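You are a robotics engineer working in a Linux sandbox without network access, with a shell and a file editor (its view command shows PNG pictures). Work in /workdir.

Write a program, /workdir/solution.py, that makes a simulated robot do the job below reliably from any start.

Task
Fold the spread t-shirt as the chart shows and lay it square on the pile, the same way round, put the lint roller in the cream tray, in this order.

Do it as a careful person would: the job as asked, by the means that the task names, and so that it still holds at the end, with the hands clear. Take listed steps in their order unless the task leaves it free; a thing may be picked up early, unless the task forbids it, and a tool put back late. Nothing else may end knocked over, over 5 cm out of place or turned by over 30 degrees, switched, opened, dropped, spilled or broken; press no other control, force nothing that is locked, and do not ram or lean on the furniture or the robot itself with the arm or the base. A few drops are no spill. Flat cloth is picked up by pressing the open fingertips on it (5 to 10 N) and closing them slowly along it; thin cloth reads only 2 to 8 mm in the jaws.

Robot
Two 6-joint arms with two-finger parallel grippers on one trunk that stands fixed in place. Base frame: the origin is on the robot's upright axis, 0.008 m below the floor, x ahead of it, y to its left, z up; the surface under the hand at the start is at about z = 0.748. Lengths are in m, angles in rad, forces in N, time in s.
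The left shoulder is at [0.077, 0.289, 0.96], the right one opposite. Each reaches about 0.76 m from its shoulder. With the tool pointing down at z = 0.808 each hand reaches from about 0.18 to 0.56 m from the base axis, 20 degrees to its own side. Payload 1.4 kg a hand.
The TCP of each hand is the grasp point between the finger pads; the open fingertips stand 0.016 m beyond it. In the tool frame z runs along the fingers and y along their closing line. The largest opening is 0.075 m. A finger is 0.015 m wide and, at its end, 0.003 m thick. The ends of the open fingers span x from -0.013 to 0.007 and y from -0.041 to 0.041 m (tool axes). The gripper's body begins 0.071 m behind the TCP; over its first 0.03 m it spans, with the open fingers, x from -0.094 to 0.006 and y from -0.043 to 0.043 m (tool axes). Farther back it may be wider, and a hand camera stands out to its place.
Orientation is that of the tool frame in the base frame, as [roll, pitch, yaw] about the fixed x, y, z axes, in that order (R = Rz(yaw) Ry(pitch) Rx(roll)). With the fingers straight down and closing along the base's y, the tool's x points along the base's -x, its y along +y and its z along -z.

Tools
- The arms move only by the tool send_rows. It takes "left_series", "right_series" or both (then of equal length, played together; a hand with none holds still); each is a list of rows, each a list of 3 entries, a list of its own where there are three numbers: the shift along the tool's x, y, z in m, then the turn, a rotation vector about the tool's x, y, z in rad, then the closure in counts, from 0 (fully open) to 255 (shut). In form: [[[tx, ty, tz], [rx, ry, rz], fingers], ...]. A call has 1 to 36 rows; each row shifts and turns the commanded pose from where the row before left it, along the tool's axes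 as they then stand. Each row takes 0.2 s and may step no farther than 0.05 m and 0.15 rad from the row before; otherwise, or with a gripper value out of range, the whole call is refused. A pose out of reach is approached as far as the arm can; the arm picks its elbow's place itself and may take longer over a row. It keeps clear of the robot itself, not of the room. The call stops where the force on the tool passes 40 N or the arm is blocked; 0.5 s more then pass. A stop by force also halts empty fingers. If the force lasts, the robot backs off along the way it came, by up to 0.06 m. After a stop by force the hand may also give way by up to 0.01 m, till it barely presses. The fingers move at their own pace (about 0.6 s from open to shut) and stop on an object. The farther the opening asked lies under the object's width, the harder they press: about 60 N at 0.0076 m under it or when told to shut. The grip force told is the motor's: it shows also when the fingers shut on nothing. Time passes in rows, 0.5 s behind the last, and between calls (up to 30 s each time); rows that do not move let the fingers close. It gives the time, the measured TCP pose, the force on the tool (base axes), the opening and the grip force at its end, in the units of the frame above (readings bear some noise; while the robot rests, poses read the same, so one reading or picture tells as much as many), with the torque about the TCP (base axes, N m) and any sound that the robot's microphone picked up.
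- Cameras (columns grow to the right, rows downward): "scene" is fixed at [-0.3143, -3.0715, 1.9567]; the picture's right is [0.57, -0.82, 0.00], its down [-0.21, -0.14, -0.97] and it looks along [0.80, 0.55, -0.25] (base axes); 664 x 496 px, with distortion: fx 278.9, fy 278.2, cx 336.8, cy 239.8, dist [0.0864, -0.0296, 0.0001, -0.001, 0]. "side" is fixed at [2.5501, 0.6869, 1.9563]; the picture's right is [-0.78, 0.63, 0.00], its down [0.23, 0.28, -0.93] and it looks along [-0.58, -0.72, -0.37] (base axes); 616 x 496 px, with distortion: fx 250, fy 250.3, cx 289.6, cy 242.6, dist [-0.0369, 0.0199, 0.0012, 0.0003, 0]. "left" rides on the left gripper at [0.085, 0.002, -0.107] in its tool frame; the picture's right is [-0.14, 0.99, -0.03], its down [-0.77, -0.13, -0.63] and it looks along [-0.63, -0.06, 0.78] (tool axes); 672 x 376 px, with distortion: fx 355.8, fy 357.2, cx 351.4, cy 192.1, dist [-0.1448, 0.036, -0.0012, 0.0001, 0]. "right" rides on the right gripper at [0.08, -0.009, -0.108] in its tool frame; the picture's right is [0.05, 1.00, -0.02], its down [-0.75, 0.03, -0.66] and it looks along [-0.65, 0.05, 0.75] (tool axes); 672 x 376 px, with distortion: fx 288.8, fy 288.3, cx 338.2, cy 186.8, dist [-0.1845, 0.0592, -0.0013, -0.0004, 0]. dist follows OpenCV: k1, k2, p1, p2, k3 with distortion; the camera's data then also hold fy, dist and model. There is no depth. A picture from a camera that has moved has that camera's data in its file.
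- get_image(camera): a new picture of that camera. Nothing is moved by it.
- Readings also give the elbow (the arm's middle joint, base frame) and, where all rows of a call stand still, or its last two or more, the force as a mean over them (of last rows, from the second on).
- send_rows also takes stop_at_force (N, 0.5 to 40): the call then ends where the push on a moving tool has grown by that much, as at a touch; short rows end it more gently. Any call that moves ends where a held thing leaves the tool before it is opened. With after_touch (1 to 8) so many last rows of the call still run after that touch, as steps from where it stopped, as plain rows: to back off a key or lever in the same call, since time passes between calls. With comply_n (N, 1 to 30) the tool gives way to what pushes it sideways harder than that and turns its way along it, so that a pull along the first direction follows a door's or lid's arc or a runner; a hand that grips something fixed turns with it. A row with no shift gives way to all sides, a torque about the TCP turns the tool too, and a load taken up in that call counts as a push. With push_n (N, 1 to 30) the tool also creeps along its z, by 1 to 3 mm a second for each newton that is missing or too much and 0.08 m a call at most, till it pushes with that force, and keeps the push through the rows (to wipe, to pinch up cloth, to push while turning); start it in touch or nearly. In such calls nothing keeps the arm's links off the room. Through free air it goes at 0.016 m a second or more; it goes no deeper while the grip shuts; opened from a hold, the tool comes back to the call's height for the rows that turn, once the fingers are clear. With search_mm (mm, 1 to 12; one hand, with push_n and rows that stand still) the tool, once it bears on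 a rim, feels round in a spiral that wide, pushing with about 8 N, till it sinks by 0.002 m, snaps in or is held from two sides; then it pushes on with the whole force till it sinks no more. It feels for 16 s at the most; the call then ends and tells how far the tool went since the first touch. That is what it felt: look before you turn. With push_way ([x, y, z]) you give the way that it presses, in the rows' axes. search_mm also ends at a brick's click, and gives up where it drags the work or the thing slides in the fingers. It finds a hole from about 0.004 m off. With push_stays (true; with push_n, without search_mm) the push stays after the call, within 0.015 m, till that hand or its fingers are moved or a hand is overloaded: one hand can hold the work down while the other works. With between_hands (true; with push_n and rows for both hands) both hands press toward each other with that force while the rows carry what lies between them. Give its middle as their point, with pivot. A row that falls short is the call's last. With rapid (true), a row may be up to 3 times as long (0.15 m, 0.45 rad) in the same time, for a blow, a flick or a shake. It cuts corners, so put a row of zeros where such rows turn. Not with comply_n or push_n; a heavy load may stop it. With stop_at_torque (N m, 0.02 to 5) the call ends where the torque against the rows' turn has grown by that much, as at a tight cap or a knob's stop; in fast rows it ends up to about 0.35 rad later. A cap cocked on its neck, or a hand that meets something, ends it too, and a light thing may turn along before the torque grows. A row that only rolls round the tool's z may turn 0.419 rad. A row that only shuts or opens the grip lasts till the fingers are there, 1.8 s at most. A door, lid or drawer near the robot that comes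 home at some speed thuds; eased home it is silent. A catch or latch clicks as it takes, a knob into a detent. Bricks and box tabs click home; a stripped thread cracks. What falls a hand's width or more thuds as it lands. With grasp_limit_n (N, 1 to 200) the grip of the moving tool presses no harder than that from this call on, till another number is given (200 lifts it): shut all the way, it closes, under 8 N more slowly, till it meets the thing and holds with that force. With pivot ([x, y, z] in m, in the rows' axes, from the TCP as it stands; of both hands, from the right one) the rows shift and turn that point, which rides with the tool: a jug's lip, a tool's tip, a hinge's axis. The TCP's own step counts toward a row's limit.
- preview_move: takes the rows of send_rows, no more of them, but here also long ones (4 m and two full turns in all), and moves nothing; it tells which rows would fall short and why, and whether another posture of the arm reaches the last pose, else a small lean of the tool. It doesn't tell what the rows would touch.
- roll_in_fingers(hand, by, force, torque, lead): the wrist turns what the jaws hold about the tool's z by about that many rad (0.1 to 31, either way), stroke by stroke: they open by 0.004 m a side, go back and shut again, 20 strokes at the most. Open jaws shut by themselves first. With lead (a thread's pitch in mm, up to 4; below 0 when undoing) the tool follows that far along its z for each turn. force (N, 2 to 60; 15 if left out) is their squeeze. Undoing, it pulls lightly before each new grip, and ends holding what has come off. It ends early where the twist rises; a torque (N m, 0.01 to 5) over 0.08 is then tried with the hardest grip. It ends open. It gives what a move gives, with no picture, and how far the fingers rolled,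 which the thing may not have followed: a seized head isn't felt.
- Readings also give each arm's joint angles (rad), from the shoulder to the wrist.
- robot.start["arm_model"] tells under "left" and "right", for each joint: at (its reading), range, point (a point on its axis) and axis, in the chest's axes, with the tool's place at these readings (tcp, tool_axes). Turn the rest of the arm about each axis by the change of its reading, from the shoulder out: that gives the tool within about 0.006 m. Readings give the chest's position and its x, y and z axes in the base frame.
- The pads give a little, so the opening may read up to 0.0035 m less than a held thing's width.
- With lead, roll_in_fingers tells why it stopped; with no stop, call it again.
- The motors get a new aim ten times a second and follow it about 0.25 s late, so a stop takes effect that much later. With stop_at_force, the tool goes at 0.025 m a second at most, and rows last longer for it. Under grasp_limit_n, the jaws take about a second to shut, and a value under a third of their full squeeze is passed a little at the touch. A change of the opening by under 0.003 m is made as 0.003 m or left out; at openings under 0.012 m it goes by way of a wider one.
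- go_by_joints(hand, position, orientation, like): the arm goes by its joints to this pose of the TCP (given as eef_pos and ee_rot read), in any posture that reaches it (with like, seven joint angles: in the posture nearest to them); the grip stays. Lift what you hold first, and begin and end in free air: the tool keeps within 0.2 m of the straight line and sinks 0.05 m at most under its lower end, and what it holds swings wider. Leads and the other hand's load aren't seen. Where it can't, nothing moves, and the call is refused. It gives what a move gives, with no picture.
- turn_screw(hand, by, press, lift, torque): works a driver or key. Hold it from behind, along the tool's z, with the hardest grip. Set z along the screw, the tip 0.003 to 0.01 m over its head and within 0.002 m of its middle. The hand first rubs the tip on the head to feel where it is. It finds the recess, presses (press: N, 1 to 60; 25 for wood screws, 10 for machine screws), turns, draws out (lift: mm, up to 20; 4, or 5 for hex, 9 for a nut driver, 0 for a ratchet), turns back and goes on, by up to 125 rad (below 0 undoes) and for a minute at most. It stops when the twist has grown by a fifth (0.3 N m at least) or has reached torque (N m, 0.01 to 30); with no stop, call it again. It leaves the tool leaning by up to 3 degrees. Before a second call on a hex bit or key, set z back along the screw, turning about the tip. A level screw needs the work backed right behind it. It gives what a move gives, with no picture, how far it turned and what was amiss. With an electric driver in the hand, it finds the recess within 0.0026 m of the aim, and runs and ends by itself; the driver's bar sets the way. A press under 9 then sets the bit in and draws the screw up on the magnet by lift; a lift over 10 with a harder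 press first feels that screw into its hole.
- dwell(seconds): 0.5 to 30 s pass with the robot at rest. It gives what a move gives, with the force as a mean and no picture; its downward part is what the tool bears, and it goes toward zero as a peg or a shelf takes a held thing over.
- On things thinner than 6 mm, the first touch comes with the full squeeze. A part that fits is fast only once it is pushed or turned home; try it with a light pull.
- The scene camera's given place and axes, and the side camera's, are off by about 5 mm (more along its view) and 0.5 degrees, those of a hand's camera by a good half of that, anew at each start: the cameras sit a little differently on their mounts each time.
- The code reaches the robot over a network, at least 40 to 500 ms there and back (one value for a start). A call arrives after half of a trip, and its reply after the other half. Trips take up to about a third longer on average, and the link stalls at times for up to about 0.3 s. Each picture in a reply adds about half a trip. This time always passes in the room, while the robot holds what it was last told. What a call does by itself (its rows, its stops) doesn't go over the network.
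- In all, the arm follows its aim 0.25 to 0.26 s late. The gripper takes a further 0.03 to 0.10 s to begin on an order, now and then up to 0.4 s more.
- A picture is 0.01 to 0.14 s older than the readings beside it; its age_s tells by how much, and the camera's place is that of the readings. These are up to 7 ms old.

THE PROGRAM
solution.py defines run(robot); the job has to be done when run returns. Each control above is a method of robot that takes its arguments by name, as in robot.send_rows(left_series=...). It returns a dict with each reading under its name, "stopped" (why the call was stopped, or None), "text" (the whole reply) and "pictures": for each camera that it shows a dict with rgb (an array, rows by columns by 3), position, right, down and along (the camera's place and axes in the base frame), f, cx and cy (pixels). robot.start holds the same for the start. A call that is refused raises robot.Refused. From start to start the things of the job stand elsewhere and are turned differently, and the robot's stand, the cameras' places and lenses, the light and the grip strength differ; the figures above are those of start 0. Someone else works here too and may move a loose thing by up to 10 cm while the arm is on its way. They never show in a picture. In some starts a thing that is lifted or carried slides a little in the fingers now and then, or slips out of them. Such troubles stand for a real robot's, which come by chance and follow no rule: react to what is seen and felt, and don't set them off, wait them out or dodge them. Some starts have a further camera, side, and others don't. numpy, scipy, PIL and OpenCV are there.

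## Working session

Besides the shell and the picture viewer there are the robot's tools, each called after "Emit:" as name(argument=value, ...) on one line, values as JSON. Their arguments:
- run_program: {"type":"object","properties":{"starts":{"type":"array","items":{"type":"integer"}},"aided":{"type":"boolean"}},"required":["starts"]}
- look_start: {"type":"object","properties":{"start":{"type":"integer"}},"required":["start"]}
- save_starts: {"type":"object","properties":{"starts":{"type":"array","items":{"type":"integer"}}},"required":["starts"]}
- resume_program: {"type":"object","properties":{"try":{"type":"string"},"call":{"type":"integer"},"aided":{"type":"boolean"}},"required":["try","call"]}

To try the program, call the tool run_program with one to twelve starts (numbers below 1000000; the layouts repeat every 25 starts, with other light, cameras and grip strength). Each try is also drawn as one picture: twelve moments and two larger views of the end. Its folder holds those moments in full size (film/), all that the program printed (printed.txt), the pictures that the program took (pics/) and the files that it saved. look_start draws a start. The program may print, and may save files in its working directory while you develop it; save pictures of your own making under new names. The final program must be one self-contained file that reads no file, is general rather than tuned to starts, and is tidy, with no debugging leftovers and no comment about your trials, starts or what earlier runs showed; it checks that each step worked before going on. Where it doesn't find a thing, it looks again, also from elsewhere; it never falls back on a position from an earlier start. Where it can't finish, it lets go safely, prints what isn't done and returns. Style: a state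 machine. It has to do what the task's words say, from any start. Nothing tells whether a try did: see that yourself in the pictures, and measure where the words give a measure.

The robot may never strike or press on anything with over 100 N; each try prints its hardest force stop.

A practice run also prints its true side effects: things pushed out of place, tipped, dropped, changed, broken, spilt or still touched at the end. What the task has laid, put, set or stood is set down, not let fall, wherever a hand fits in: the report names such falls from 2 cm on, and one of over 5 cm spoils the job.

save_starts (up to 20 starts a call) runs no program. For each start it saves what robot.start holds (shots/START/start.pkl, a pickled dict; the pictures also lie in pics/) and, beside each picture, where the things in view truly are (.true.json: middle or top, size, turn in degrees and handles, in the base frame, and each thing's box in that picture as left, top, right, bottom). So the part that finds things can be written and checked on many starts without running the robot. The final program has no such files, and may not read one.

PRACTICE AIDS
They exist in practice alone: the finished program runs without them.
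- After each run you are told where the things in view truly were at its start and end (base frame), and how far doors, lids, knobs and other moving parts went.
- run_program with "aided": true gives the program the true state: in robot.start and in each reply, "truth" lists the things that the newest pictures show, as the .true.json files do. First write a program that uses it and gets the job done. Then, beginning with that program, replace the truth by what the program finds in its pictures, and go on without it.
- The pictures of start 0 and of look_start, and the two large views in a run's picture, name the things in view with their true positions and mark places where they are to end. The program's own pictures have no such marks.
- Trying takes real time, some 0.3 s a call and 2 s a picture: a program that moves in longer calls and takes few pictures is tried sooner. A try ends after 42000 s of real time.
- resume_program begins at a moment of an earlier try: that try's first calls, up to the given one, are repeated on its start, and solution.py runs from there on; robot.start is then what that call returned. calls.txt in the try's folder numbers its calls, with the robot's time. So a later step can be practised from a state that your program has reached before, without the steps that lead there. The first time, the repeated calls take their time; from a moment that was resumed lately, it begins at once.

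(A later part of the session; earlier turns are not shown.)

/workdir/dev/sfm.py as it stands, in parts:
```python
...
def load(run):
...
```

View /tmp/a.png

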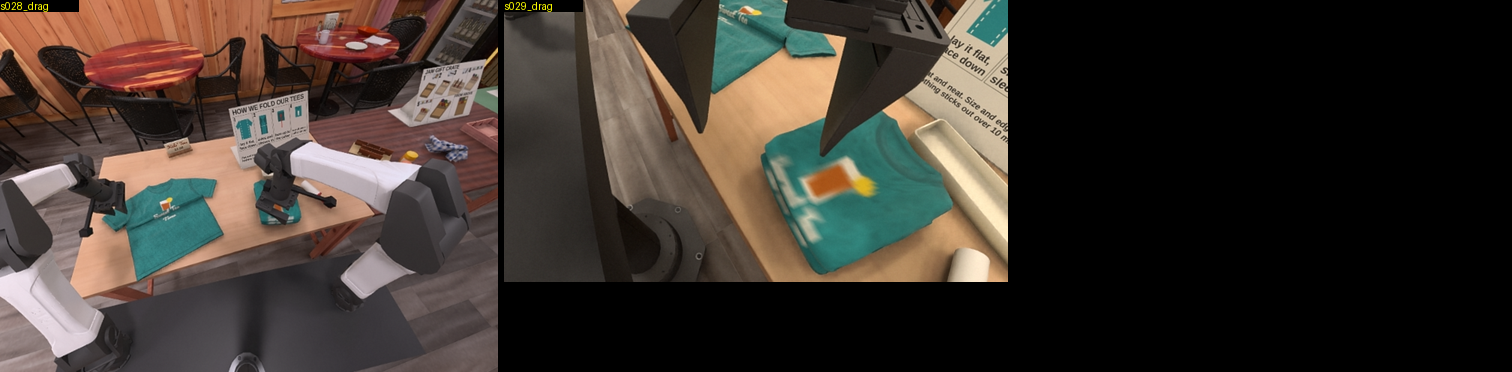

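```bash
cd /workdir && ls . src dev runs && cat src/a_base.py src/b_arm.py
```

```text
.:
__pycache__
dev
pics
runs
shots
solution.py
src
start0
summ.py

dev:
ba.py
ba2.py
build.sh
cam.py
e1.py
e2.py
e3.py
e4.py
e4b.py
e5.py
harness.py
kin.py
lib.py
mont.py
sfm.py
show.sh
t1.py
t2.py
t3.py
t4.py
t5.py
t6.py

runs:
003_start1
004_start1
004_start5
004_start9
005_start1
005_start5
006_start1
007_start1
008_start1
009_start1
010_start1

src:
a_base.py
b_arm.py
c_view.py
d_rig.py
e_grip.py
import cv2
import numpy as np
from scipy import ndimage
from scipy.linalg import block_diag
from scipy.optimize import least_squares
from scipy.spatial import cKDTree
from scipy.spatial.transform import Rotation

HANDS = ("left", "right")
SIDE = {"left": 1.0, "right": -1.0}
OTHER = {"left": "right", "right": "left"}
UP = np.array([0.0, 0.0, 1.0])
TOOL_DOWN = np.diag([-1.0, 1.0, -1.0])
TIP = 0.016         # the fingertips' distance beyond the TCP
WIDEST = 0.075      # the largest opening


class Trouble(Exception):
    """A step that cannot be completed."""


# ---------------------------------------------------------------- geometry

def unit(v):
    v = np.asarray(v, float)
    return v / max(np.linalg.norm(v), 1e-12)


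def norm(v):
    return float(np.linalg.norm(v))


def rot(v):
    """The rotation matrix of a rotation vector."""
    x, y, z = v
    angle = (x * x + y * y + z * z) ** 0.5
    if angle < 1e-12:
        return np.eye(3)
    k = np.array([[0, -z, y], [z, 0, -x], [-y, x, 0]]) / angle
    return np.eye(3) + np.sin(angle) * k + (1 - np.cos(angle)) * k @ k


def rotvec(R):
    return Rotation.from_matrix(R).as_rotvec()


def blend(R0, R1, share):
    return R0 @ rot(share * rotvec(R0.T @ R1))


def skew(v):
    """Cross-product matrices of one or many vectors."""
    return np.cross(np.eye(3), np.asarray(v)[..., None, :])


def way(angle):
    """The level unit vector (x, y) at a heading."""
    return np.array([np.cos(angle), np.sin(angle)])


def heading_of(v):
    return float(np.arctan2(v[1], v[0]))


def left_of(v):
    return np.array([-v[1], v[0]])


def wrap(angle):
    return (angle + np.pi) % (2 * np.pi) - np.pi


def at_height(xy, z):
    return np.array([xy[0], xy[1], z], float)


def ease(share):
    share = np.clip(share, 0.0, 1.0)
    return share * share * (3 - 2 * share)


def tool_axes(heading, lean=(0.0, 0.0)):
    """Fingers down and camera facing a heading, then the fingers swung toward `lean` by its length."""
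    return rot([lean[1], -lean[0], 0.0]) @ rot([0.0, 0.0, heading]) @ TOOL_DOWN


# ---------------------------------------------------------------- arms

class Arm:
    """One arm's chain, and how its true pose differs from what the motors read.

    `errors` holds six joint offsets, the turn and shift of the arm's foot, and the turn and
    shift of the hand camera on its bracket. They are found from the arm's own pictures.
    """
    JOINTS = [0, 1, 3, 4, 5, 6]
    SPREAD = np.r_[0.005, 0.01, 0.012, 0.07, 0.03, 0.02, [0.003] * 3, [0.004] * 3, [0.003] * 6]
    SAG = np.array([0.0, 0.9, 0.8, 5.1, 3.6, 0.0]) * 1e-3      # rad per N m of the arm's weight
    PLAY = np.array([0.0, 0.0, 0.0, 2.6, 2.6, 2.0]) * 1e-3     # rad, taken up by that weight
    STIFFNESS = np.array([80.0, 80.0, 80.0, 10.0, 10.0, 10.0])  # N m per rad

    def __init__(self, start, hand):
        model = start["arm_model"][hand]
        chest, origin = np.array(start["chest axes"]).T, np.array(start["chest position"])
        self.hand = hand
        self.home = np.array(model["at"])[self.JOINTS]
        self.low, self.high = np.array(model["range"])[self.JOINTS].T
        self.points = np.array(model["point"])[self.JOINTS] @ chest.T + origin
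        self.axes = np.array([unit(a) for a in np.array(model["axis"])[self.JOINTS] @ chest.T])
        self.home_tcp = chest @ np.array(model["tcp"]) + origin
        self.home_axes = Rotation.from_matrix(chest @ np.array(model["tool_axes"]).T).as_matrix()
        self.foot = self.points[0, :2]
        self.set_errors(np.zeros(len(self.SPREAD)))
        self.read(start)
        self.aim = self.reading
        self.aim_joints = self.joints
        self.gap = WIDEST

    def read(self, reply):
        hand = self.hand
        self.reading = (np.array(reply[hand + "_eef_pos"]),
                        Rotation.from_euler("xyz", reply[hand + "_ee_rot"]).as_matrix())
        self.joints = np.array(reply[hand + "_joint angles"])[self.JOINTS]
        self.opening = reply[hand + "_opening"]
        self.force = np.array(reply[hand + "_contact_force"])

    def set_errors(self, errors):
        self.errors = errors
        self.home_drift = self.chain(self.home + errors[:6])[0] - self.home_tcp

    def chain(self, q):
        """The TCP, the tool's axes, and each joint's point and axis."""
        R, t = np.eye(3), np.zeros(3)
        points, axes = [], []
        for point, axis, angle in zip(self.points, self.axes, q - self.home):
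            points.append(R @ point + t)
            axes.append(R @ axis)
            turn = rot(axis * angle)
            t = t + R @ (point - turn @ point)
            R = R @ turn
        return R @ self.home_tcp + t, R @ self.home_axes, np.array(points), np.array(axes)

    def true_chain(self, q):
        """Like chain, for where the arm truly is when its motors read q."""
        p, R, points, axes = self.chain(q)
        centres = np.array([points[0], points[1:3].mean(0), points[2:4].mean(0), points[4], points[5],
                            p + R @ [-0.035, 0.0, -0.09]])
        weights = 9.8 * np.array([0.0, 1.2, 1.0, 0.45, 0.4, 0.6])[:, None]
        levers = np.cumsum((weights * centres)[::-1], 0)[::-1] - np.cumsum(weights[::-1], 0)[::-1] * points
        load = axes[:, 1] * levers[:, 0] - axes[:, 0] * levers[:, 1]
        p, R, points, axes = self.chain(q + self.errors[:6] + self.SAG * load + self.PLAY * np.tanh(load / 0.1))
        turn = rot(self.errors[6:9])
        shift = self.home_tcp - turn @ self.home_tcp + self.errors[9:12] - self.home_drift
        return turn @ p + shift, turn @ R, points @ turn.T + shift, axes @ turn.T

    def tip_pose(self, q):
        """The true point between the fingertips, and the tool's true axes."""
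        p, R = self.true_chain(q)[:2]
        return p + TIP * R[:, 2], R

    def solve(self, tip, R, q=None, margin=0.02):
        """Motor angles for a true fingertip pose, and by how much (m) they miss it."""
        q = np.array(self.aim_joints if q is None else q, float)
        for _ in range(50):
            p, axes_now, points, axes = self.true_chain(q)
            p = p + TIP * axes_now[:, 2]
            miss = np.r_[tip - p, 0.1 * rotvec(R @ axes_now.T)]
            if norm(miss) < 1e-4:
                break
            J = np.vstack([np.cross(axes, p - points).T, 0.1 * axes.T])
            step = np.linalg.solve(J.T @ J + 5e-5 * np.eye(6), J.T @ miss)
            held = ((q <= self.low + margin) & (step < 0)) | ((q >= self.high - margin) & (step > 0))
            if held.any():
                J[:, held] = 0
                step = np.linalg.solve(J.T @ J + 5e-5 * np.eye(6), J.T @ miss)
            step *= min(1.0, 0.35 / max(np.abs(step).max(), 1e-9))
            q, before = np.clip(q + step, self.low + margin, self.high - margin), q
            if np.abs(q - before).max() < 1e-4:
                break
        return q, norm(miss)

    def pressing(self, q, force):
        """The motor aims at which the soft arm, held at q, bears down with that force."""
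        p, R, points, axes = self.true_chain(q)
        return q - force * np.cross(axes, p + TIP * R[:, 2] - points)[:, 2] / self.STIFFNESS

    def limbs(self, q):
        """The arm, hand and camera as capsules: (end, end, radius)."""
        p, R, points, _ = self.true_chain(q)
        hand = [((-0.044, 0, -0.19), (-0.044, 0, -0.1), 0.04), ((-0.044, -0.04, -0.08), (-0.044, 0.04, -0.08), 0.045),
                ((-0.02, 0, -0.05), (0, 0, 0), 0.025), ((0, 0, -0.1), (0.095, 0, -0.12), 0.03)]
        return ([(points[1], points[2], 0.05), (points[2], points[3], 0.06), (points[3], points[4], 0.05)]
                + [(p + R @ a, p + R @ b, r) for a, b, r in hand])

    def camera_pose(self, q, mount):
        p, R = self.true_chain(q)[:2]
        return p + R @ (mount[0] + self.errors[15:18]), R @ mount[1] @ rot(self.errors[12:15])
```

```bash
cd /workdir && cat src/c_view.py src/d_rig.py src/e_grip.py
```

```text
# ---------------------------------------------------------------- pictures

class View:
    """A hand camera's picture with the camera's true pose (columns of R: right, down, along)."""

    def __init__(self, picture, arm, other):
        self.rgb = np.ascontiguousarray(picture["rgb"], dtype=np.uint8)
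        self.K = np.array([[picture["f"], 0, picture["cx"]],
                           [0, picture.get("fy", picture["f"]), picture["cy"]], [0, 0, 1.0]])
        self.dist = np.array(picture.get("dist", np.zeros(5)), float)
        self.arm, self.joints, self.opening = arm, arm.joints, arm.opening
        self.other, self.other_joints = other, other.joints
        p, R = arm.chain(arm.joints)[:2]
        axes = Rotation.from_matrix(np.array([picture[k] for k in ("right", "down", "along")]).T)
        self.mount = (R.T @ (np.array(picture["position"]) - p), R.T @ axes.as_matrix())
        self.place()

    def place(self):
        """Set the pose from the arm's errors, and mark the pixels that the robot doesn't hide."""
        self.p, self.R = self.arm.camera_pose(self.joints, self.mount)
        p, R = self.arm.true_chain(self.joints)[:2]
        hidden = np.zeros(self.rgb.shape[:2], np.uint8)
        half = self.opening / 2
        finger = [(-0.007, 0.003, 0.004, 0.018), (-0.024, 0.004, 0.012, -0.01), (-0.07, 0.006, 0.034, -0.062),
                  (-0.07, 0.006, 0.034, -0.085)]
        solids = [[(x, side * y, z) for x0, x1, thick, z in finger for x in (x0, x1) for y in (half, half + thick)]
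                  for side in (-1, 1)]
        solids.append([(x, y, z) for x in (-0.094, 0.008) for y in np.linspace(-0.058, 0.058, 5)
                       for z in (-0.068, -0.11)])
        for solid in solids:
            pixels = self.project(p + np.array(solid) @ R.T)[0]
            cv2.fillConvexPoly(hidden, cv2.convexHull(pixels.astype(np.int32)), 1)
        hidden = cv2.dilate(hidden, cv2.getStructuringElement(cv2.MORPH_ELLIPSE, (25, 25)))
        for a, b, radius in self.other.limbs(self.other_joints):
            centres = np.linspace(a, b, 10)
            depths = (centres - self.p) @ self.R[:, 2]
            for centre, pixel, depth in zip(centres, self.project(centres)[0], depths):
                if depth > 0.45 * norm(centre - self.p):
                    size = 1.15 * self.K[0, 0] * (radius + 0.01) / depth
                    cv2.circle(hidden, (int(pixel[0]), int(pixel[1])), int(size), 1, -1)
        self.clear = hidden == 0

    def normal(self, pixels):
        """Pixels as undistorted coordinates at unit depth."""
        pixels = np.asarray(pixels, float).reshape(-1, 1, 2)
        rounds = (cv2.TERM_CRITERIA_COUNT, 30, 0)
        return cv2.undistortPointsIter(pixels, self.K, self.dist, None, None, rounds).reshape(-1, 2)

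    def on_level(self, pixels, z):
        """Where the pixels' rays meet the level plane at z."""
        n = self.normal(pixels)
        rays = np.c_[n, np.ones(len(n))] @ self.R.T
        return self.p + rays * ((z - self.p[2]) / np.minimum(rays[:, 2], -1e-3))[:, None]

    def project(self, points):
        """The pixels of points, and which of them lie in the picture."""
        c = (np.asarray(points, float).reshape(-1, 3) - self.p) @ self.R
        depth = np.maximum(c[:, 2], 1e-3)
        x, y = np.clip(c[:, 0] / depth, -3, 3), np.clip(c[:, 1] / depth, -3, 3)
        k1, k2, p1, p2, k3 = self.dist
        r = np.minimum(x * x + y * y, 3.0)
        gain = 1 + r * (k1 + r * (k2 + r * k3))
        u = self.K[0, 0] * (x * gain + 2 * p1 * x * y + p2 * (r + 2 * x * x)) + self.K[0, 2]
        v = self.K[1, 1] * (y * gain + p1 * (r + 2 * y * y) + 2 * p2 * x * y) + self.K[1, 2]
        rows, columns = self.rgb.shape[:2]
        inside = (c[:, 2] > 0.02) & (r < 3.0) & (u >= 1) & (v >= 1) & (u <= columns - 2) & (v <= rows - 2)
        return np.c_[u, v], inside

    def sample(self, image, points):
        """An image's values at a grid of points, and which of the points are in plain sight."""
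        pixels, inside = self.project(points)
        pixels = pixels.reshape(points.shape[:2] + (2,)).astype(np.float32)
        clear = cv2.remap(self.clear.astype(np.uint8), pixels, None, cv2.INTER_NEAREST) > 0
        return cv2.remap(image, pixels, None, cv2.INTER_LINEAR), clear & inside.reshape(clear.shape)


def feature_tracks(views):
    """Features seen in several pictures, as arrays: picture, feature, undistorted place."""
    sift = cv2.SIFT_create(1500, contrastThreshold=0.015, enable_precise_upscale=True)
    places, looks = [], []
    for view in views:
        keys, look = sift.detectAndCompute(cv2.cvtColor(view.rgb, cv2.COLOR_RGB2GRAY), view.clear.astype(np.uint8))
        enough = len(keys) > 20
        places.append(view.normal([k.pt for k in keys]) if enough else None)
        looks.append(np.sqrt(look / look.sum(1, keepdims=True)) if enough else None)
    parent = {}

    def root(item):
        while parent.setdefault(item, item) != item:
            item = parent[item]
        return item

    usable = [i for i, look in enumerate(looks) if look is not None]
    for i, j in [(i, j) for i in usable for j in usable if j < i]:
        alike = looks[i] @ looks[j].T
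        best, top = alike.argmax(1), np.partition(alike, -2, axis=1)[:, -2:]
        mine = np.nonzero((1 - top[:, 1] < 0.62 * (1 - top[:, 0]))
                          & (alike.argmax(0)[best] == np.arange(len(best))))[0]
        if len(mine) < 12:
            continue
        fits = cv2.findEssentialMat(places[i][mine], places[j][best[mine]], np.eye(3), cv2.RANSAC, 0.999, 0.003)[1]
        if fits is not None and fits.sum() >= 12:
            for k in mine[fits[:, 0] > 0]:
                parent[root((i, k))] = root((j, best[k]))
    groups = {}
    for item in list(parent):
        groups.setdefault(root(item), []).append(item)
    tracks = [g for g in groups.values() if len({i for i, _ in g}) == len(g)]
    if len(tracks) < 100:
        raise Trouble("the pictures show too little to tell where the hands truly are")
    return (np.array([i for g in tracks for i, _ in g]), np.array([n for n, g in enumerate(tracks) for _ in g]),
            np.array([places[i][k] for g in tracks for i, k in g]))


def calibrate(arms, views):
    """Fit both arms' errors to their pictures (a bundle adjustment); return the well-seen points."""
    shot, feature, seen = feature_tracks(views)
    count, per_arm, gain = feature.max() + 1, len(Arm.SPREAD), 660.0
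    slack = np.array([0.001, 0.001, 0.002, 0.0009, 0.0009, 0.0007])
    unknown = np.zeros(2 * per_arm + 6 * len(views))

    def poses(values):
        for hand, errors in zip(HANDS, values[:2 * per_arm].reshape(2, -1)):
            arms[hand].set_errors(errors * Arm.SPREAD)
        own = values[2 * per_arm:].reshape(-1, 6) * slack
        p, R = map(np.array, zip(*[v.arm.camera_pose(v.joints, v.mount) for v in views]))
        return p + own[:, 3:], Rotation.from_rotvec(own[:, :3]).as_matrix() @ R

    def pose_slopes(values):
        p0, R0 = poses(values)
        columns = []
        for step in 0.01 * np.eye(len(values))[:2 * per_arm]:
            p, R = poses(values + step)
            columns.append(np.c_[rotvec(R @ R0.transpose(0, 2, 1)), p - p0].ravel() / 0.01)
        return np.c_[np.array(columns).T, np.diag(np.tile(slack, len(views)))]

    def summed(index, size, terms):
        total = np.zeros((size,) + terms.shape[1:])
        np.add.at(total, index, terms)
        return total

    # A feature is a direction from its first camera and an inverse distance along it.
    p, R = poses(unknown)
    first = np.unique(feature, return_index=True)[1]
    origin = p[shot[first]]
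    ray = np.einsum("nij,nj->ni", R[shot[first]], np.c_[seen[first], np.ones(count)])
    ray /= np.linalg.norm(ray, axis=1, keepdims=True)
    nearness = np.clip(-ray[:, 2] / 0.33, 0.5, 5)
    for turn in range(30):
        if turn % 6 == 0:
            slopes = pose_slopes(unknown)
        p, R = poses(unknown)
        baseline = origin[feature] - p[shot]
        toward = ray[feature] + nearness[feature, None] * baseline
        c = np.einsum("nji,nj->ni", R[shot], toward)
        depth = np.maximum(c[:, 2:], 0.05)
        miss = (c[:, :2] / depth - seen) * gain
        size, allowed = np.linalg.norm(miss, axis=1), max(1.5, 60 * 0.7 ** turn)
        weight = 1.5 / allowed / np.sqrt(1 + (size / allowed) ** 2)
        by_c = np.concatenate([np.eye(2) / depth[:, :, None], -(c[:, :2] / depth ** 2)[:, :, None]], 2)
        by_toward = by_c @ R[shot].transpose(0, 2, 1) * (gain * weight)[:, None, None]
        miss = (miss * weight[:, None])[:, :, None]
        across = np.cross(ray, [0.1, 0.3, 0.9])
        across /= np.linalg.norm(across, axis=1, keepdims=True)
        upward = np.cross(ray, across)
        by_point = by_toward @ np.stack([across[feature], upward[feature], baseline], 2)
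        by_pose = np.concatenate([by_toward @ skew(toward), -by_toward * nearness[feature, None, None]], 2)
        point_t, pose_t = by_point.transpose(0, 2, 1), by_pose.transpose(0, 2, 1)
        inverse = np.linalg.inv(summed(feature, count, point_t @ by_point) + 0.2 / allowed ** 2 * np.eye(3))
        point_pull = summed(feature, count, point_t @ miss).ravel()
        link = np.zeros((len(views), 6, count, 3))
        link[shot, :, feature, :] = pose_t @ by_point
        eased = np.einsum("anj,njk->ank", link.reshape(-1, count, 3), inverse).reshape(-1, 3 * count)
        link = link.reshape(-1, 3 * count)
        stiff = block_diag(*summed(shot, len(views), pose_t @ by_pose)) - eased @ link.T
        pull = summed(shot, len(views), pose_t @ miss).ravel() - eased @ point_pull
        step = -np.linalg.solve(slopes.T @ stiff @ slopes + np.eye(len(unknown)), slopes.T @ pull + unknown)
        unknown = unknown + step
        move = -np.einsum("nij,nj->ni", inverse, (point_pull + link.T @ (slopes @ step)).reshape(-1, 3))
        ray = ray + across * move[:, :1] + upward * move[:, 1:2]
        ray /= np.linalg.norm(ray, axis=1, keepdims=True)
        nearness = np.clip(nearness + move[:, 2], 0.0, 10.0)
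    if np.mean(size < 3) < 0.6:
        raise Trouble("the hand cameras' pictures don't agree with each other")
    for view, position, axes in zip(views, *poses(unknown)):
        view.place()
        view.p, view.R = position, axes
    distance = 1 / np.maximum(nearness, 0.01)
    good = (summed(feature, count, 1.0 * (size > 3)) == 0) & (np.sqrt(inverse[:, 2, 2]) * distance ** 2 < 0.004)
    return (origin + ray * distance[:, None])[good]


# ---------------------------------------------------------------- moving

class Pose:
    """Where the fingertips are to be, the tool's axes, the opening, and the force to bear down with."""

    def __init__(self, tip, R, gap=None, press=0.0):
        self.tip, self.R, self.gap, self.press = np.array(tip, float), R, gap, press

    def but(self, shift=(0.0, 0.0, 0.0), **changes):
        return Pose(**{**vars(self), "tip": self.tip + shift, **changes})

    def toward(self, goal, share):
        gap = self.gap if goal.gap is None else self.gap + share * (goal.gap - self.gap)
        return Pose(self.tip + share * (goal.tip - self.tip), blend(self.R, goal.R, share), gap,
                    self.press + share * (goal.press - self.press))


class Rig:
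    """Both arms, driven by true fingertip poses."""

    def __init__(self, robot):
        self.robot = robot
        self.arms = {hand: Arm(robot.start, hand) for hand in HANDS}
        self.goal = {}
        self.take_goals()

    def take_goals(self):
        """Take the present aims as the poses from which the next move starts."""
        for hand, arm in self.arms.items():
            self.goal[hand] = Pose(*arm.tip_pose(arm.aim_joints), arm.gap)

    def tip(self, hand):
        arm = self.arms[hand]
        return arm.tip_pose(arm.joints)[0]

    def look(self, hand):
        picture = self.robot.get_image(camera=hand)["pictures"][hand]
        return View(picture, self.arms[hand], self.arms[OTHER[hand]])

    def move(self, routes, speed=0.15, spin=0.6, jaws=0.12, rest=0):
        """Pass through each hand's list of poses, the hands in step, then stand for `rest` rows."""
        routes = {hand: [r] if isinstance(r, Pose) else list(r) for hand, r in routes.items()}
        steps = {hand: [self.goal[hand]] for hand in routes}
        for k in range(max(len(route) for route in routes.values())):
            legs = {hand: (steps[hand][-1], route[min(k, len(route) - 1)]) for hand, route in routes.items()}
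            seconds = max(max(norm(b.tip - a.tip) / speed, norm(rotvec(a.R.T @ b.R)) / spin,
                              abs(b.press - a.press) / 12, 0 if b.gap is None else abs(b.gap - a.gap) / jaws)
                          for a, b in legs.values())
            count = max(1, int(np.ceil(seconds / 0.2 - 1e-6)))
            for hand, (a, b) in legs.items():
                steps[hand] += [a.toward(b, (i + 1) / count) for i in range(count)]
        self.play({hand: poses[1:] + poses[-1:] * rest for hand, poses in steps.items()})

    def play(self, steps):
        """Send poses, one a row; a row that is too long for the robot is split."""
        rows = {hand: [] for hand in steps}
        for poses in zip(*steps.values()):
            legs = {}
            for hand, pose in zip(steps, poses):
                arm = self.arms[hand]
                arm.aim_joints = arm.solve(pose.tip, pose.R)[0]
                (p0, R0), arm.aim = arm.aim, arm.chain(arm.pressing(arm.aim_joints, pose.press))[:2]
                arm.gap, self.goal[hand] = pose.gap, pose
                legs[hand] = (R0, arm.aim[0] - p0, rotvec(R0.T @ arm.aim[1]))
            parts = 1 + int(max(max(norm(shift) / 0.049, norm(turn) / 0.148) for _, shift, turn in legs.values()))
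            for hand, (R0, shift, turn) in legs.items():
                closure = int(round(255 * np.clip(1 - self.arms[hand].gap / WIDEST, 0, 1)))
                rows[hand] += [[((R0 @ rot(turn * i / parts)).T @ shift / parts).tolist(),
                                (turn / parts).tolist(), closure] for i in range(parts)]
        for k in range(0, len(next(iter(rows.values()))), 36):
            reply = self.robot.send_rows(**{hand + "_series": series[k:k + 36] for hand, series in rows.items()})
            for arm in self.arms.values():
                arm.read(reply)
            short = [line for line in reply["text"].splitlines() if "out of reach" in line]
            if reply["stopped"] or short:
                for hand in steps:
                    arm = self.arms[hand]
                    arm.aim, arm.aim_joints = arm.reading, arm.joints
                self.take_goals()
                raise Trouble(reply["stopped"] or short[0])


# Fingertip place, camera heading and lean (degrees) of the left hand; the right one mirrors them.
SURVEY = [((0.25, 0.22, 1.00), 0, (0, 0)), ((0.20, 0.20, 0.93), 20, (-15, 0)),
          ((0.30, 0.16, 0.94), 50, (10, -18)), ((0.42, 0.20, 0.97), 0, (2, 0)),
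          ((0.46, 0.17, 0.89), -15, (25, -10)), ((0.44, 0.38, 0.92), -85, (15, 10)),
          ((0.30, 0.44, 0.98), -50, (0, 0)), ((0.24, 0.30, 0.98), -35, (15, 15))]


def survey(rig):
    views = []
    for (x, y, z), heading, lean in SURVEY:
        rig.move({hand: Pose((x, s * y, z), tool_axes(s * np.radians(heading), np.radians(lean) * (1, s)), WIDEST)
                  for hand, s in SIDE.items()}, speed=0.2, spin=0.7, rest=2)
        views += [rig.look(hand) for hand in HANDS]
    return views


# ---------------------------------------------------------------- handling cloth

def outward(arm, point):
    return unit(np.asarray(point)[:2] - arm.foot)


def reaches(arm, tip, R):
    """Whether the arm gets there with some room left in its joints."""
    seed = np.array([0.0, 0.7, 1.5, 0.6, 1.57, 0.0])
    seed[0] = heading_of(outward(arm, tip)) * np.sign(arm.axes[0, 2])
    q, miss = arm.solve(tip, R, seed, margin=0.07)
    return miss < 5e-4 and q[2] > 0.62


def least_lean(arm, tip, heading):
    """How far the fingers must swing outward for the arm to reach a point."""
    for lean in np.arange(0.0, 1.8, 0.06):
        if reaches(arm, tip, tool_axes(heading, lean * outward(arm, tip))):
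            return lean
    raise Trouble(f"the {arm.hand} hand can't reach {np.round(tip, 2).tolist()}")


def carried(arm, tips, headings, gap=0.0):
    """Poses along a path, with the fingers as upright as the reach allows."""
    leans = np.array([least_lean(arm, tip, heading) for tip, heading in zip(tips, headings)])
    return [Pose(tip, tool_axes(heading, lean * outward(arm, tip)), gap)
            for tip, heading, lean in zip(tips, headings, leans)]


def pinch_pose(arm, tip, heading):
    """The reachable pose with both fingertips level that is nearest to upright at that heading."""
    options = [(turn, lean) for turn in np.radians(np.arange(-80, 81, 5)) for lean in np.radians(np.arange(0, 36, 5))]
    for turn, lean in sorted(options, key=lambda o: o[0] ** 2 + o[1] ** 2):
        R = tool_axes(heading + turn, lean * way(heading + turn))
        if reaches(arm, tip, R) and reaches(arm, tip + 0.03 * UP, R):
            return Pose(tip, R), heading + turn
    raise Trouble(f"the {arm.hand} hand can't pinch at {np.round(tip, 2).tolist()}")
```

```bash
cd /workdir && cat dev/harness.py dev/e5.py dev/build.sh dev/show.sh dev/lib.py dev/t2.py dev/mont.py
```

```text
import pickle, os, time
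LOG=open('log.txt','w')
def say(*a):
    print(*[np.round(x,4).tolist() if isinstance(x,np.ndarray) else round(float(x),4) if isinstance(x,(float,np.floating)) else x for x in a],file=LOG,flush=True)
class Spy:
    def __init__(s,robot,n=0): s.r=robot; s.start=robot.start; s.n=n; s.Refused=robot.Refused; s.truth=robot.start.get('truth'); s.last=robot.start
    def __getattr__(s,k):
        if k.startswith('__'): raise AttributeError(k)
        def f(**a):
            r=getattr(s.r,k)(**a); s.n+=1
            if r.get('truth'): s.truth=r['truth']
            if 't' in r:
                s.last=r
                x=[l for l in r['text'].split('\n') if not l.startswith(('t:','left_','right_','chest','head pan','left joints allow','right joints allow'))]
                if x: say('   !! call',s.n,x,[k for k in r if not k.startswith(('left','right','chest','head'))] if s.n<0 else '')
            return r
        return f
def plain(o,memo):
    if isinstance(o,Spy): return None
    if isinstance(o,dict): return {k:plain(v,memo) for k,v in o.items()}
    if isinstance(o,(list,tuple)): return type(o)(plain(v,memo) for v in o)
    if hasattr(o,'__dict__') and type(o).__name__ in globals():
        if id(o) not in memo:
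            memo[id(o)]=d={'__cls':type(o).__name__}; d.update(plain(vars(o),memo))
        return memo[id(o)]
    return o
def unplain(o,memo):
    if isinstance(o,dict) and '__cls' in o:
        if id(o) not in memo:
            c=globals()[o['__cls']]; memo[id(o)]=x=c.__new__(c); x.__dict__.update({k:unplain(v,memo) for k,v in o.items() if k!='__cls'})
        return memo[id(o)]
    if isinstance(o,dict): return {k:unplain(v,memo) for k,v in o.items()}
    if isinstance(o,(list,tuple)): return type(o)(unplain(v,memo) for v in o)
    return o
def dump(name,o): pickle.dump(plain(o,{}),open(name+'.pkl','wb'))
def undump(path): return unplain(pickle.load(open(path,'rb')),{})
def resume(robot,path):
    d=undump('/workdir/runs/'+path+'.pkl'); robot=Spy(robot,d['n']); d['rig'].robot=robot; return robot,d
def shirt_truth(t): return [o for o in t if o['name']=='teal t-shirt'][0]
def snap(robot,cam,name):
    from PIL import Image
    im=robot.get_image(camera=cam)['pictures'][cam]['rgb']
    Image.fromarray(im[::-1,::-1] if cam in HANDS else im).save(f's{robot.n:03d}_{name}.png')
def run(robot):
    import traceback
    try: main(robot)
    except Exception: say(traceback.format_exc()[-900:])
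def corners(robot):
    t=shirt_truth(robot.truth); return np.array(t['own_corners']+[t['neck']])[:,:2]
def pinch(rig,poses,gap=.04,f=6):
    rig.move({h:[P.but((0,0,.07),gap=gap),P.but((0,0,.02),gap=gap)] for h,P in poses.items()})
    rig.move({h:[P.but(gap=gap),P.but(gap=gap,press=f),P.but(gap=gap,press=f),P.but(gap=0,press=f)] for h,P in poses.items()},speed=.04,jaws=.03,rest=2)
    say('pinch',[(h,rig.arms[h].opening,np.round(1e3*(rig.tip(h)-P.tip),1).tolist()) for h,P in poses.items()])
def save(robot,name,**k): dump(name,dict(n=robot.n,truth=robot.truth,**k)); say('saved',name,robot.n)
def main(robot):
    robot,d=resume(robot,'005_start1/survey'); robot.truth=d['truth']; rig=d['rig']; table=0.7469-0.004
    L,Rr=rig.arms['left'],rig.arms['right']
    C=corners(robot); ax=unit(C[4]-C[:2].mean(0)); lf=left_of(ax); h=heading_of(ax)
    # press-drag
    P,_=pinch_pose(L,at_height(C[0]+ax*.26-lf*.03,table),h); P.gap=.04
    rig.move({'left':[P.but((0,0,.1)),P.but((0,0,.02))],'right':Pose((.3,-.2,.93),tool_axes(.9))})
    rig.move({'left':[P,P.but(press=4),P.but(press=4)]},speed=.04)
    rig.move({'left':[P.but((-.12,.08,0),press=4),P.but((-.12,.08,0)),P.but((-.12,.08,.1))]},speed=.08); snap(robot,'scene','drag'); snap(robot,'right','drag')
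    C=corners(robot); say(C); ax=unit(C[4]-C[:2].mean(0)); lf=left_of(ax); h=heading_of(ax)
    PL,hl=pinch_pose(L,at_height(C[2]+lf*.03+ax*.002,table),h); PR,hr=pinch_pose(Rr,at_height(C[1]+lf*.02+ax*.014,table),h); say(h,hl,hr)
    pinch(rig,{'left':PL,'right':PR},gap=.032); snap(robot,'left','pinch'); snap(robot,'right','pinch')
    span=(PL.tip-PR.tip)[:2]@ax-.004; off=.075
    save(robot,'held',rig=rig,PL=PL,PR=PR,h=h,hl=hl,hr=hr,span=span)
    h1=np.pi/2; H0=PR.tip; H1=np.array([.45,-.03,table+.45]); 
    def both(keys):
        TL=[];TR=[];HL=[];HR=[]
        for H,hh,el,w in keys:
            a=way(hh); o=at_height(-left_of(a),0)*np.cos(el)+UP*np.sin(el)
            TR.append(H); TL.append(H+at_height(a,0)*span+o*off); HL.append(hh+w*(hl-h)); HR.append(hh+w*(hr-h))
        return {'left':carried(L,TL,HL),'right':carried(Rr,TR,HR)}
    def key(s):
        H=H0+(H1-H0)*np.array([ease(s*1.3-.3),ease(s*1.3-.3),min(1,s*1.4)]); return H,h+(h1-h)*ease(s*1.15-.1),np.pi/2*ease(s*3),1-s
    rig.move({'left':PL.but((0,0,.01),gap=0),'right':PR.but((0,0,.01),gap=0)})
    rig.move(both([key(s) for s in np.linspace(.1,.5,5)])); snap(robot,'scene','half')
    rig.move(both([key(s) for s in np.linspace(.6,1,5)])); snap(robot,'scene','hang'); say(L.opening,Rr.opening,shirt_truth(robot.truth))
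    K=lambda x,z,el=90:(np.array([x,-.03,table+z]),h1,np.radians(el),0)
    rig.move(both([K(.55,.45),K(.66,.44)]),speed=.1,rest=2); snap(robot,'scene','out');  snap(robot,'side','out')
    rig.move(both([K(.6,.39),K(.5,.3),K(.42,.22)]),speed=.12); snap(robot,'scene','lay')
    rig.move(both([K(.34,.14,100),K(.27,.06,120),K(.23,.03,150)]),speed=.12); snap(robot,'scene','laid'); say(shirt_truth(robot.truth))
    save(robot,'laid',rig=rig,span=span)
#!/bin/bash
cd /workdir; cat src/*.py dev/harness.py "$@" > solution.py; python3 -m py_compile solution.py; date
#!/bin/bash
# show.sh cols scale [glob] [run]
rm -f /tmp/a.png; cd /workdir; r=${4:-$(ls -dt runs/* | head -1)}; echo $r; date; cat $r/log.txt; python3 dev/mont.py $1 $2 $r/${3:-s[0-9]*}.png
import glob,os,sys
os.environ['OMP_NUM_THREADS']='1'
os.chdir('/tmp')
for f in sorted(glob.glob('/workdir/src/*.py'))+['/workdir/dev/harness.py']: exec(compile(open(f).read(),f,'exec'))
LOG=sys.stdout
from PIL import Image
np.set_printoptions(suppress=True,precision=3,linewidth=200)
from ba2 import *
from PIL import Image
out=[]
for run in ['004_start1','004_start5','004_start9']:
    log,V=load(run); tr=pickle.load(open(f'/tmp/tr_{run}.pkl','rb')); G=groups(log,V)
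    K={h:Kinematics(log[0][1],h) for h in('left','right')}
    d=np.array([np.r_[K[v.hand].chain(v.q)[0]-v.tcp,rotvec(K[v.hand].chain(v.q)[1]@v.tR.T)] for v in V]); print('fk vs read',d.mean(0)*1e3,d.std(0)*1e3)
    for h in K:
        d=np.array([np.r_[v.tR.T@(v.p-v.tcp),rotvec(v.tR.T@v.R)] for v in V if v.hand==h]); print('mount',d.mean(0)*1e3,d.std(0)*1e3)
    sg=dict(joint=.04,camR=.004,camT=.003,sag=.0014,lashg=.003,lashd=.001,nR=.001,nT=.0007)
    th,e,n,X,S=ba(V,*tr,np.concatenate([G[k]*s for k,s in sg.items()],2),iters=80)
    print(np.degrees(th[:12]*.04).round(2))
    for v,ei in zip(V,e): v.R=rot(ei[:3])@v.R; v.p=v.p+ei[3:]
    t=[t for t in log[0][1]['truth'] if t['name']=='teal t-shirt'][0]
    z=t['centre'][2]; res=0.002
    gx,gy=np.meshgrid(np.arange(1.0,0.05,-res),np.arange(.75,-.7,-res),indexing='ij'); P=np.c_[gx.ravel(),gy.ravel(),np.full(gx.size,z)]
    st=[]
    for v in V:
        g=np.array([u.rgb.max(2) for u in V if u.hand==v.hand][::3]); m=cv2.dilate((np.percentile(g,80,axis=0)<110).astype(np.uint8),np.ones((15,15)))
        uv,ok=v.project(P); uv=uv.reshape(gx.shape+(2,)).astype(np.float32)
        im=cv2.remap(v.rgb,uv,None,cv2.INTER_LINEAR).astype(np.float16); im[~ok.reshape(gx.shape)|(cv2.remap(m,uv,None,0)>0)]=np.nan; st.append(im)
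    im=np.nan_to_num(np.nanmedian(np.array(st),0)).astype(np.uint8)
    for c in t['own_corners']+[t['neck']]: cv2.circle(im,(round((.75-c[1])/res),round((1-c[0])/res)),2,(255,0,0),-1)
    out.append(im)
Image.fromarray(np.vstack(out)).save('/tmp/a.png')
a=Image.open('../runs/003_start1/pics/012_left.png').rotate(180).crop((220,190,460,290)).resize((960,400),Image.LANCZOS)
b=Image.open('../shots/9/pics/000_right.png').rotate(180).crop((210,240,450,340)).resize((960,400),Image.LANCZOS)
Image.fromarray(np.vstack([np.array(a),np.array(b)])).save('/tmp/b.png')
import sys,glob,os
from PIL import Image,ImageDraw
def mont(files,cols=2,scale=1.0,out='/tmp/a.png'):
    ims=[]
    for f in files:
        im=Image.open(f).convert('RGB')
        b=os.path.basename(f)
        if b.endswith(('_left.png','_right.png')) and '/pics/' in f: im=im.rotate(180)
        im=im.resize((int(im.width*scale),int(im.height*scale)),Image.LANCZOS)
        d=ImageDraw.Draw(im); d.rectangle((0,0,6*len(b),11),fill='black'); d.text((1,0),b[:-4],fill='yellow'); ims.append(im)
    w=max(i.width for i in ims);h=max(i.height for i in ims)
    M=Image.new('RGB',(w*cols,h*((len(ims)+cols-1)//cols)))
    for k,i in enumerate(ims): M.paste(i,(k%cols*w,k//cols*h))
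    M.save(out)
if __name__=='__main__':
    mont(sys.argv[3:],int(sys.argv[1]),float(sys.argv[2]))
```

```bash
cd /workdir && dev/show.sh 2 0.8; ls runs/010_start1 start0/pics; python3 - <<'E'
import json
for s in (1,5):
    t=json.load(open(f'/workdir/shots/{s}/pics/000_left.true.json'))
    print(json.dumps(t)[:2500])
E
```

```text
runs/010_start1
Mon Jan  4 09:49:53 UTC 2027
[[0.241, 0.334], [0.352, 0.02], [0.654, 0.031], [0.536, 0.514], [0.675, 0.297]]
Traceback (most recent call last):
  File "solution.py", line 574, in run
    try: main(robot)
         ~~~~^^^^^^^
  File "solution.py", line 593, in main
    PL,hl=pinch_pose(L,at_height(C[2]+lf*.03+ax*.002,table),h); PR,hr=pinch_pose(Rr,at_height(C[1]+lf*.02+ax*.014,table),h); say(h,hl,hr)
          ~~~~~~~~~~^^^^^^^^^^^^^^^^^^^^^^^^^^^^^^^^^^^^^^^^^^
  File "solution.py", line 525, in pinch_pose
    raise Trouble(f"the {arm.hand} hand can't pinch at {np.round(tip, 2).tolist()}")
<run_path>.Trouble: the left hand can't pinch at [0.65, 0.06, 0.74]

runs/010_start1:
calls.txt
film
film.png
log.txt
pics
printed.txt
s028_drag.png
s029_drag.png
solution.py

start0/pics:
000_left.json
000_left.png
000_right.json
000_right.png
000_scene.json
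000_scene.png
000_side.json
000_side.png
{"time_s": 0.0, "things": [{"name": "teal t-shirt", "centre": [0.557, 0.176, 0.748], "corners": [[0.33, 0.348, 0.747], [0.322, 0.015, 0.748], [0.666, -0.078, 0.748], [0.673, 0.425, 0.747]], "top_z": 0.756, "own_corners": [[0.33, 0.348, 0.747], [0.322, 0.015, 0.748], [0.666, -0.078, 0.748], [0.673, 0.425, 0.747]], "lies_open": 1.0, "neck": [0.76, 0.172, 0.747], "box": [258, 71, 590, 295]}, {"name": "lint roller", "centre": [0.457, -0.43, 0.764], "size": [0.038, 0.171, 0.038], "yaw": -65.0, "tilt": 9, "foot_top_z": [0.743, 0.786], "box": [-25, 134, 71, 223]}, {"name": "tee tray", "top": [0.639, -0.344, 0.75], "size": [0.251, 0.081], "yaw": -94.0}, {"name": "folded teal t-shirt", "centre": [0.457, -0.232, 0.795], "corners": [[0.349, -0.152, 0.797], [0.334, -0.292, 0.796], [0.536, -0.335, 0.801], [0.556, -0.149, 0.801]], "top_z": 0.806, "box": [32, 107, 189, 242]}, {"name": "folded teal t-shirt", "centre": [0.451, -0.231, 0.775], "corners": [[0.344, -0.154, 0.776], [0.333, -0.292, 0.776], [0.53, -0.331, 0.766], [0.546, -0.147, 0.765]], "top_z": 0.786, "box": [41, 96, 196, 212]}, {"name": "folded teal t-shirt", "centre": [0.457, -0.237, 0.755], "corners": [[0.355, -0.156, 0.758], [0.337, -0.292, 0.757], [0.531, -0.34, 0.762], [0.555, -0.158, 0.763]], "top_z": 0.765, "box": [52, 93, 197, 205]}, {"name": "cream tray", "centre": [0.639, -0.344, 0.76], "size": [0.258, 0.087, 0.029], "yaw": -94.0, "tilt": 0, "foot_top_z": [0.746, 0.775], "box": [47, 227, 158, 275]}]}
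{"time_s": 0.0, "things": [{"name": "teal t-shirt", "centre": [0.49, 0.142, 0.749], "corners": [[0.261, 0.313, 0.748], [0.255, -0.02, 0.749], [0.6, -0.113, 0.749], [0.609, 0.392, 0.749]], "top_z": 0.755, "own_corners": [[0.261, 0.313, 0.748], [0.255, -0.02, 0.749], [0.6, -0.113, 0.749], [0.609, 0.392, 0.749]], "lies_open": 1.0, "neck": [0.693, 0.138, 0.748], "box": [255, 10, 594, 312]}, {"name": "lint roller", "centre": [0.351, -0.447, 0.766], "size": [0.04, 0.181, 0.04], "yaw": -79.0, "tilt": 9, "foot_top_z": [0.743, 0.789], "box": [-17, 204, 35, 269]}, {"name": "tee tray", "top": [0.564, -0.332, 0.751], "size": [0.233, 0.085], "yaw": -77.0}, {"name": "folded teal t-shirt", "centre": [0.357, -0.245, 0.796], "corners": [[0.43, -0.138, 0.802], [0.232, -0.197, 0.798], [0.255, -0.335, 0.797], [0.461, -0.323, 0.802]], "top_z": 0.807, "box": [-16, 84, 194, 283]}, {"name": "folded teal t-shirt", "centre": [0.351, -0.245, 0.776], "corners": [[0.42, -0.139, 0.766], [0.228, -0.2, 0.777], [0.253, -0.336, 0.777], [0.454, -0.32, 0.767]], "top_z": 0.787, "box": [-16, 72, 198, 233]}, {"name": "folded teal t-shirt", "centre": [0.358, -0.25, 0.756], "corners": [[0.431, -0.147, 0.764], [0.238, -0.199, 0.759], [0.257, -0.335, 0.758], [0.457, -0.329, 0.763]], "top_z": 0.766, "box": [93, 77, 198, 222]}, {"name": "cream tray", "centre": [0.564, -0.332, 0.762], "size": [0.238, 0.092, 0.031], "yaw": -77.0, "tilt": 0, "foot_top_z": [0.746, 0.778], "box": [49, 254, 175, 344]}]}
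```

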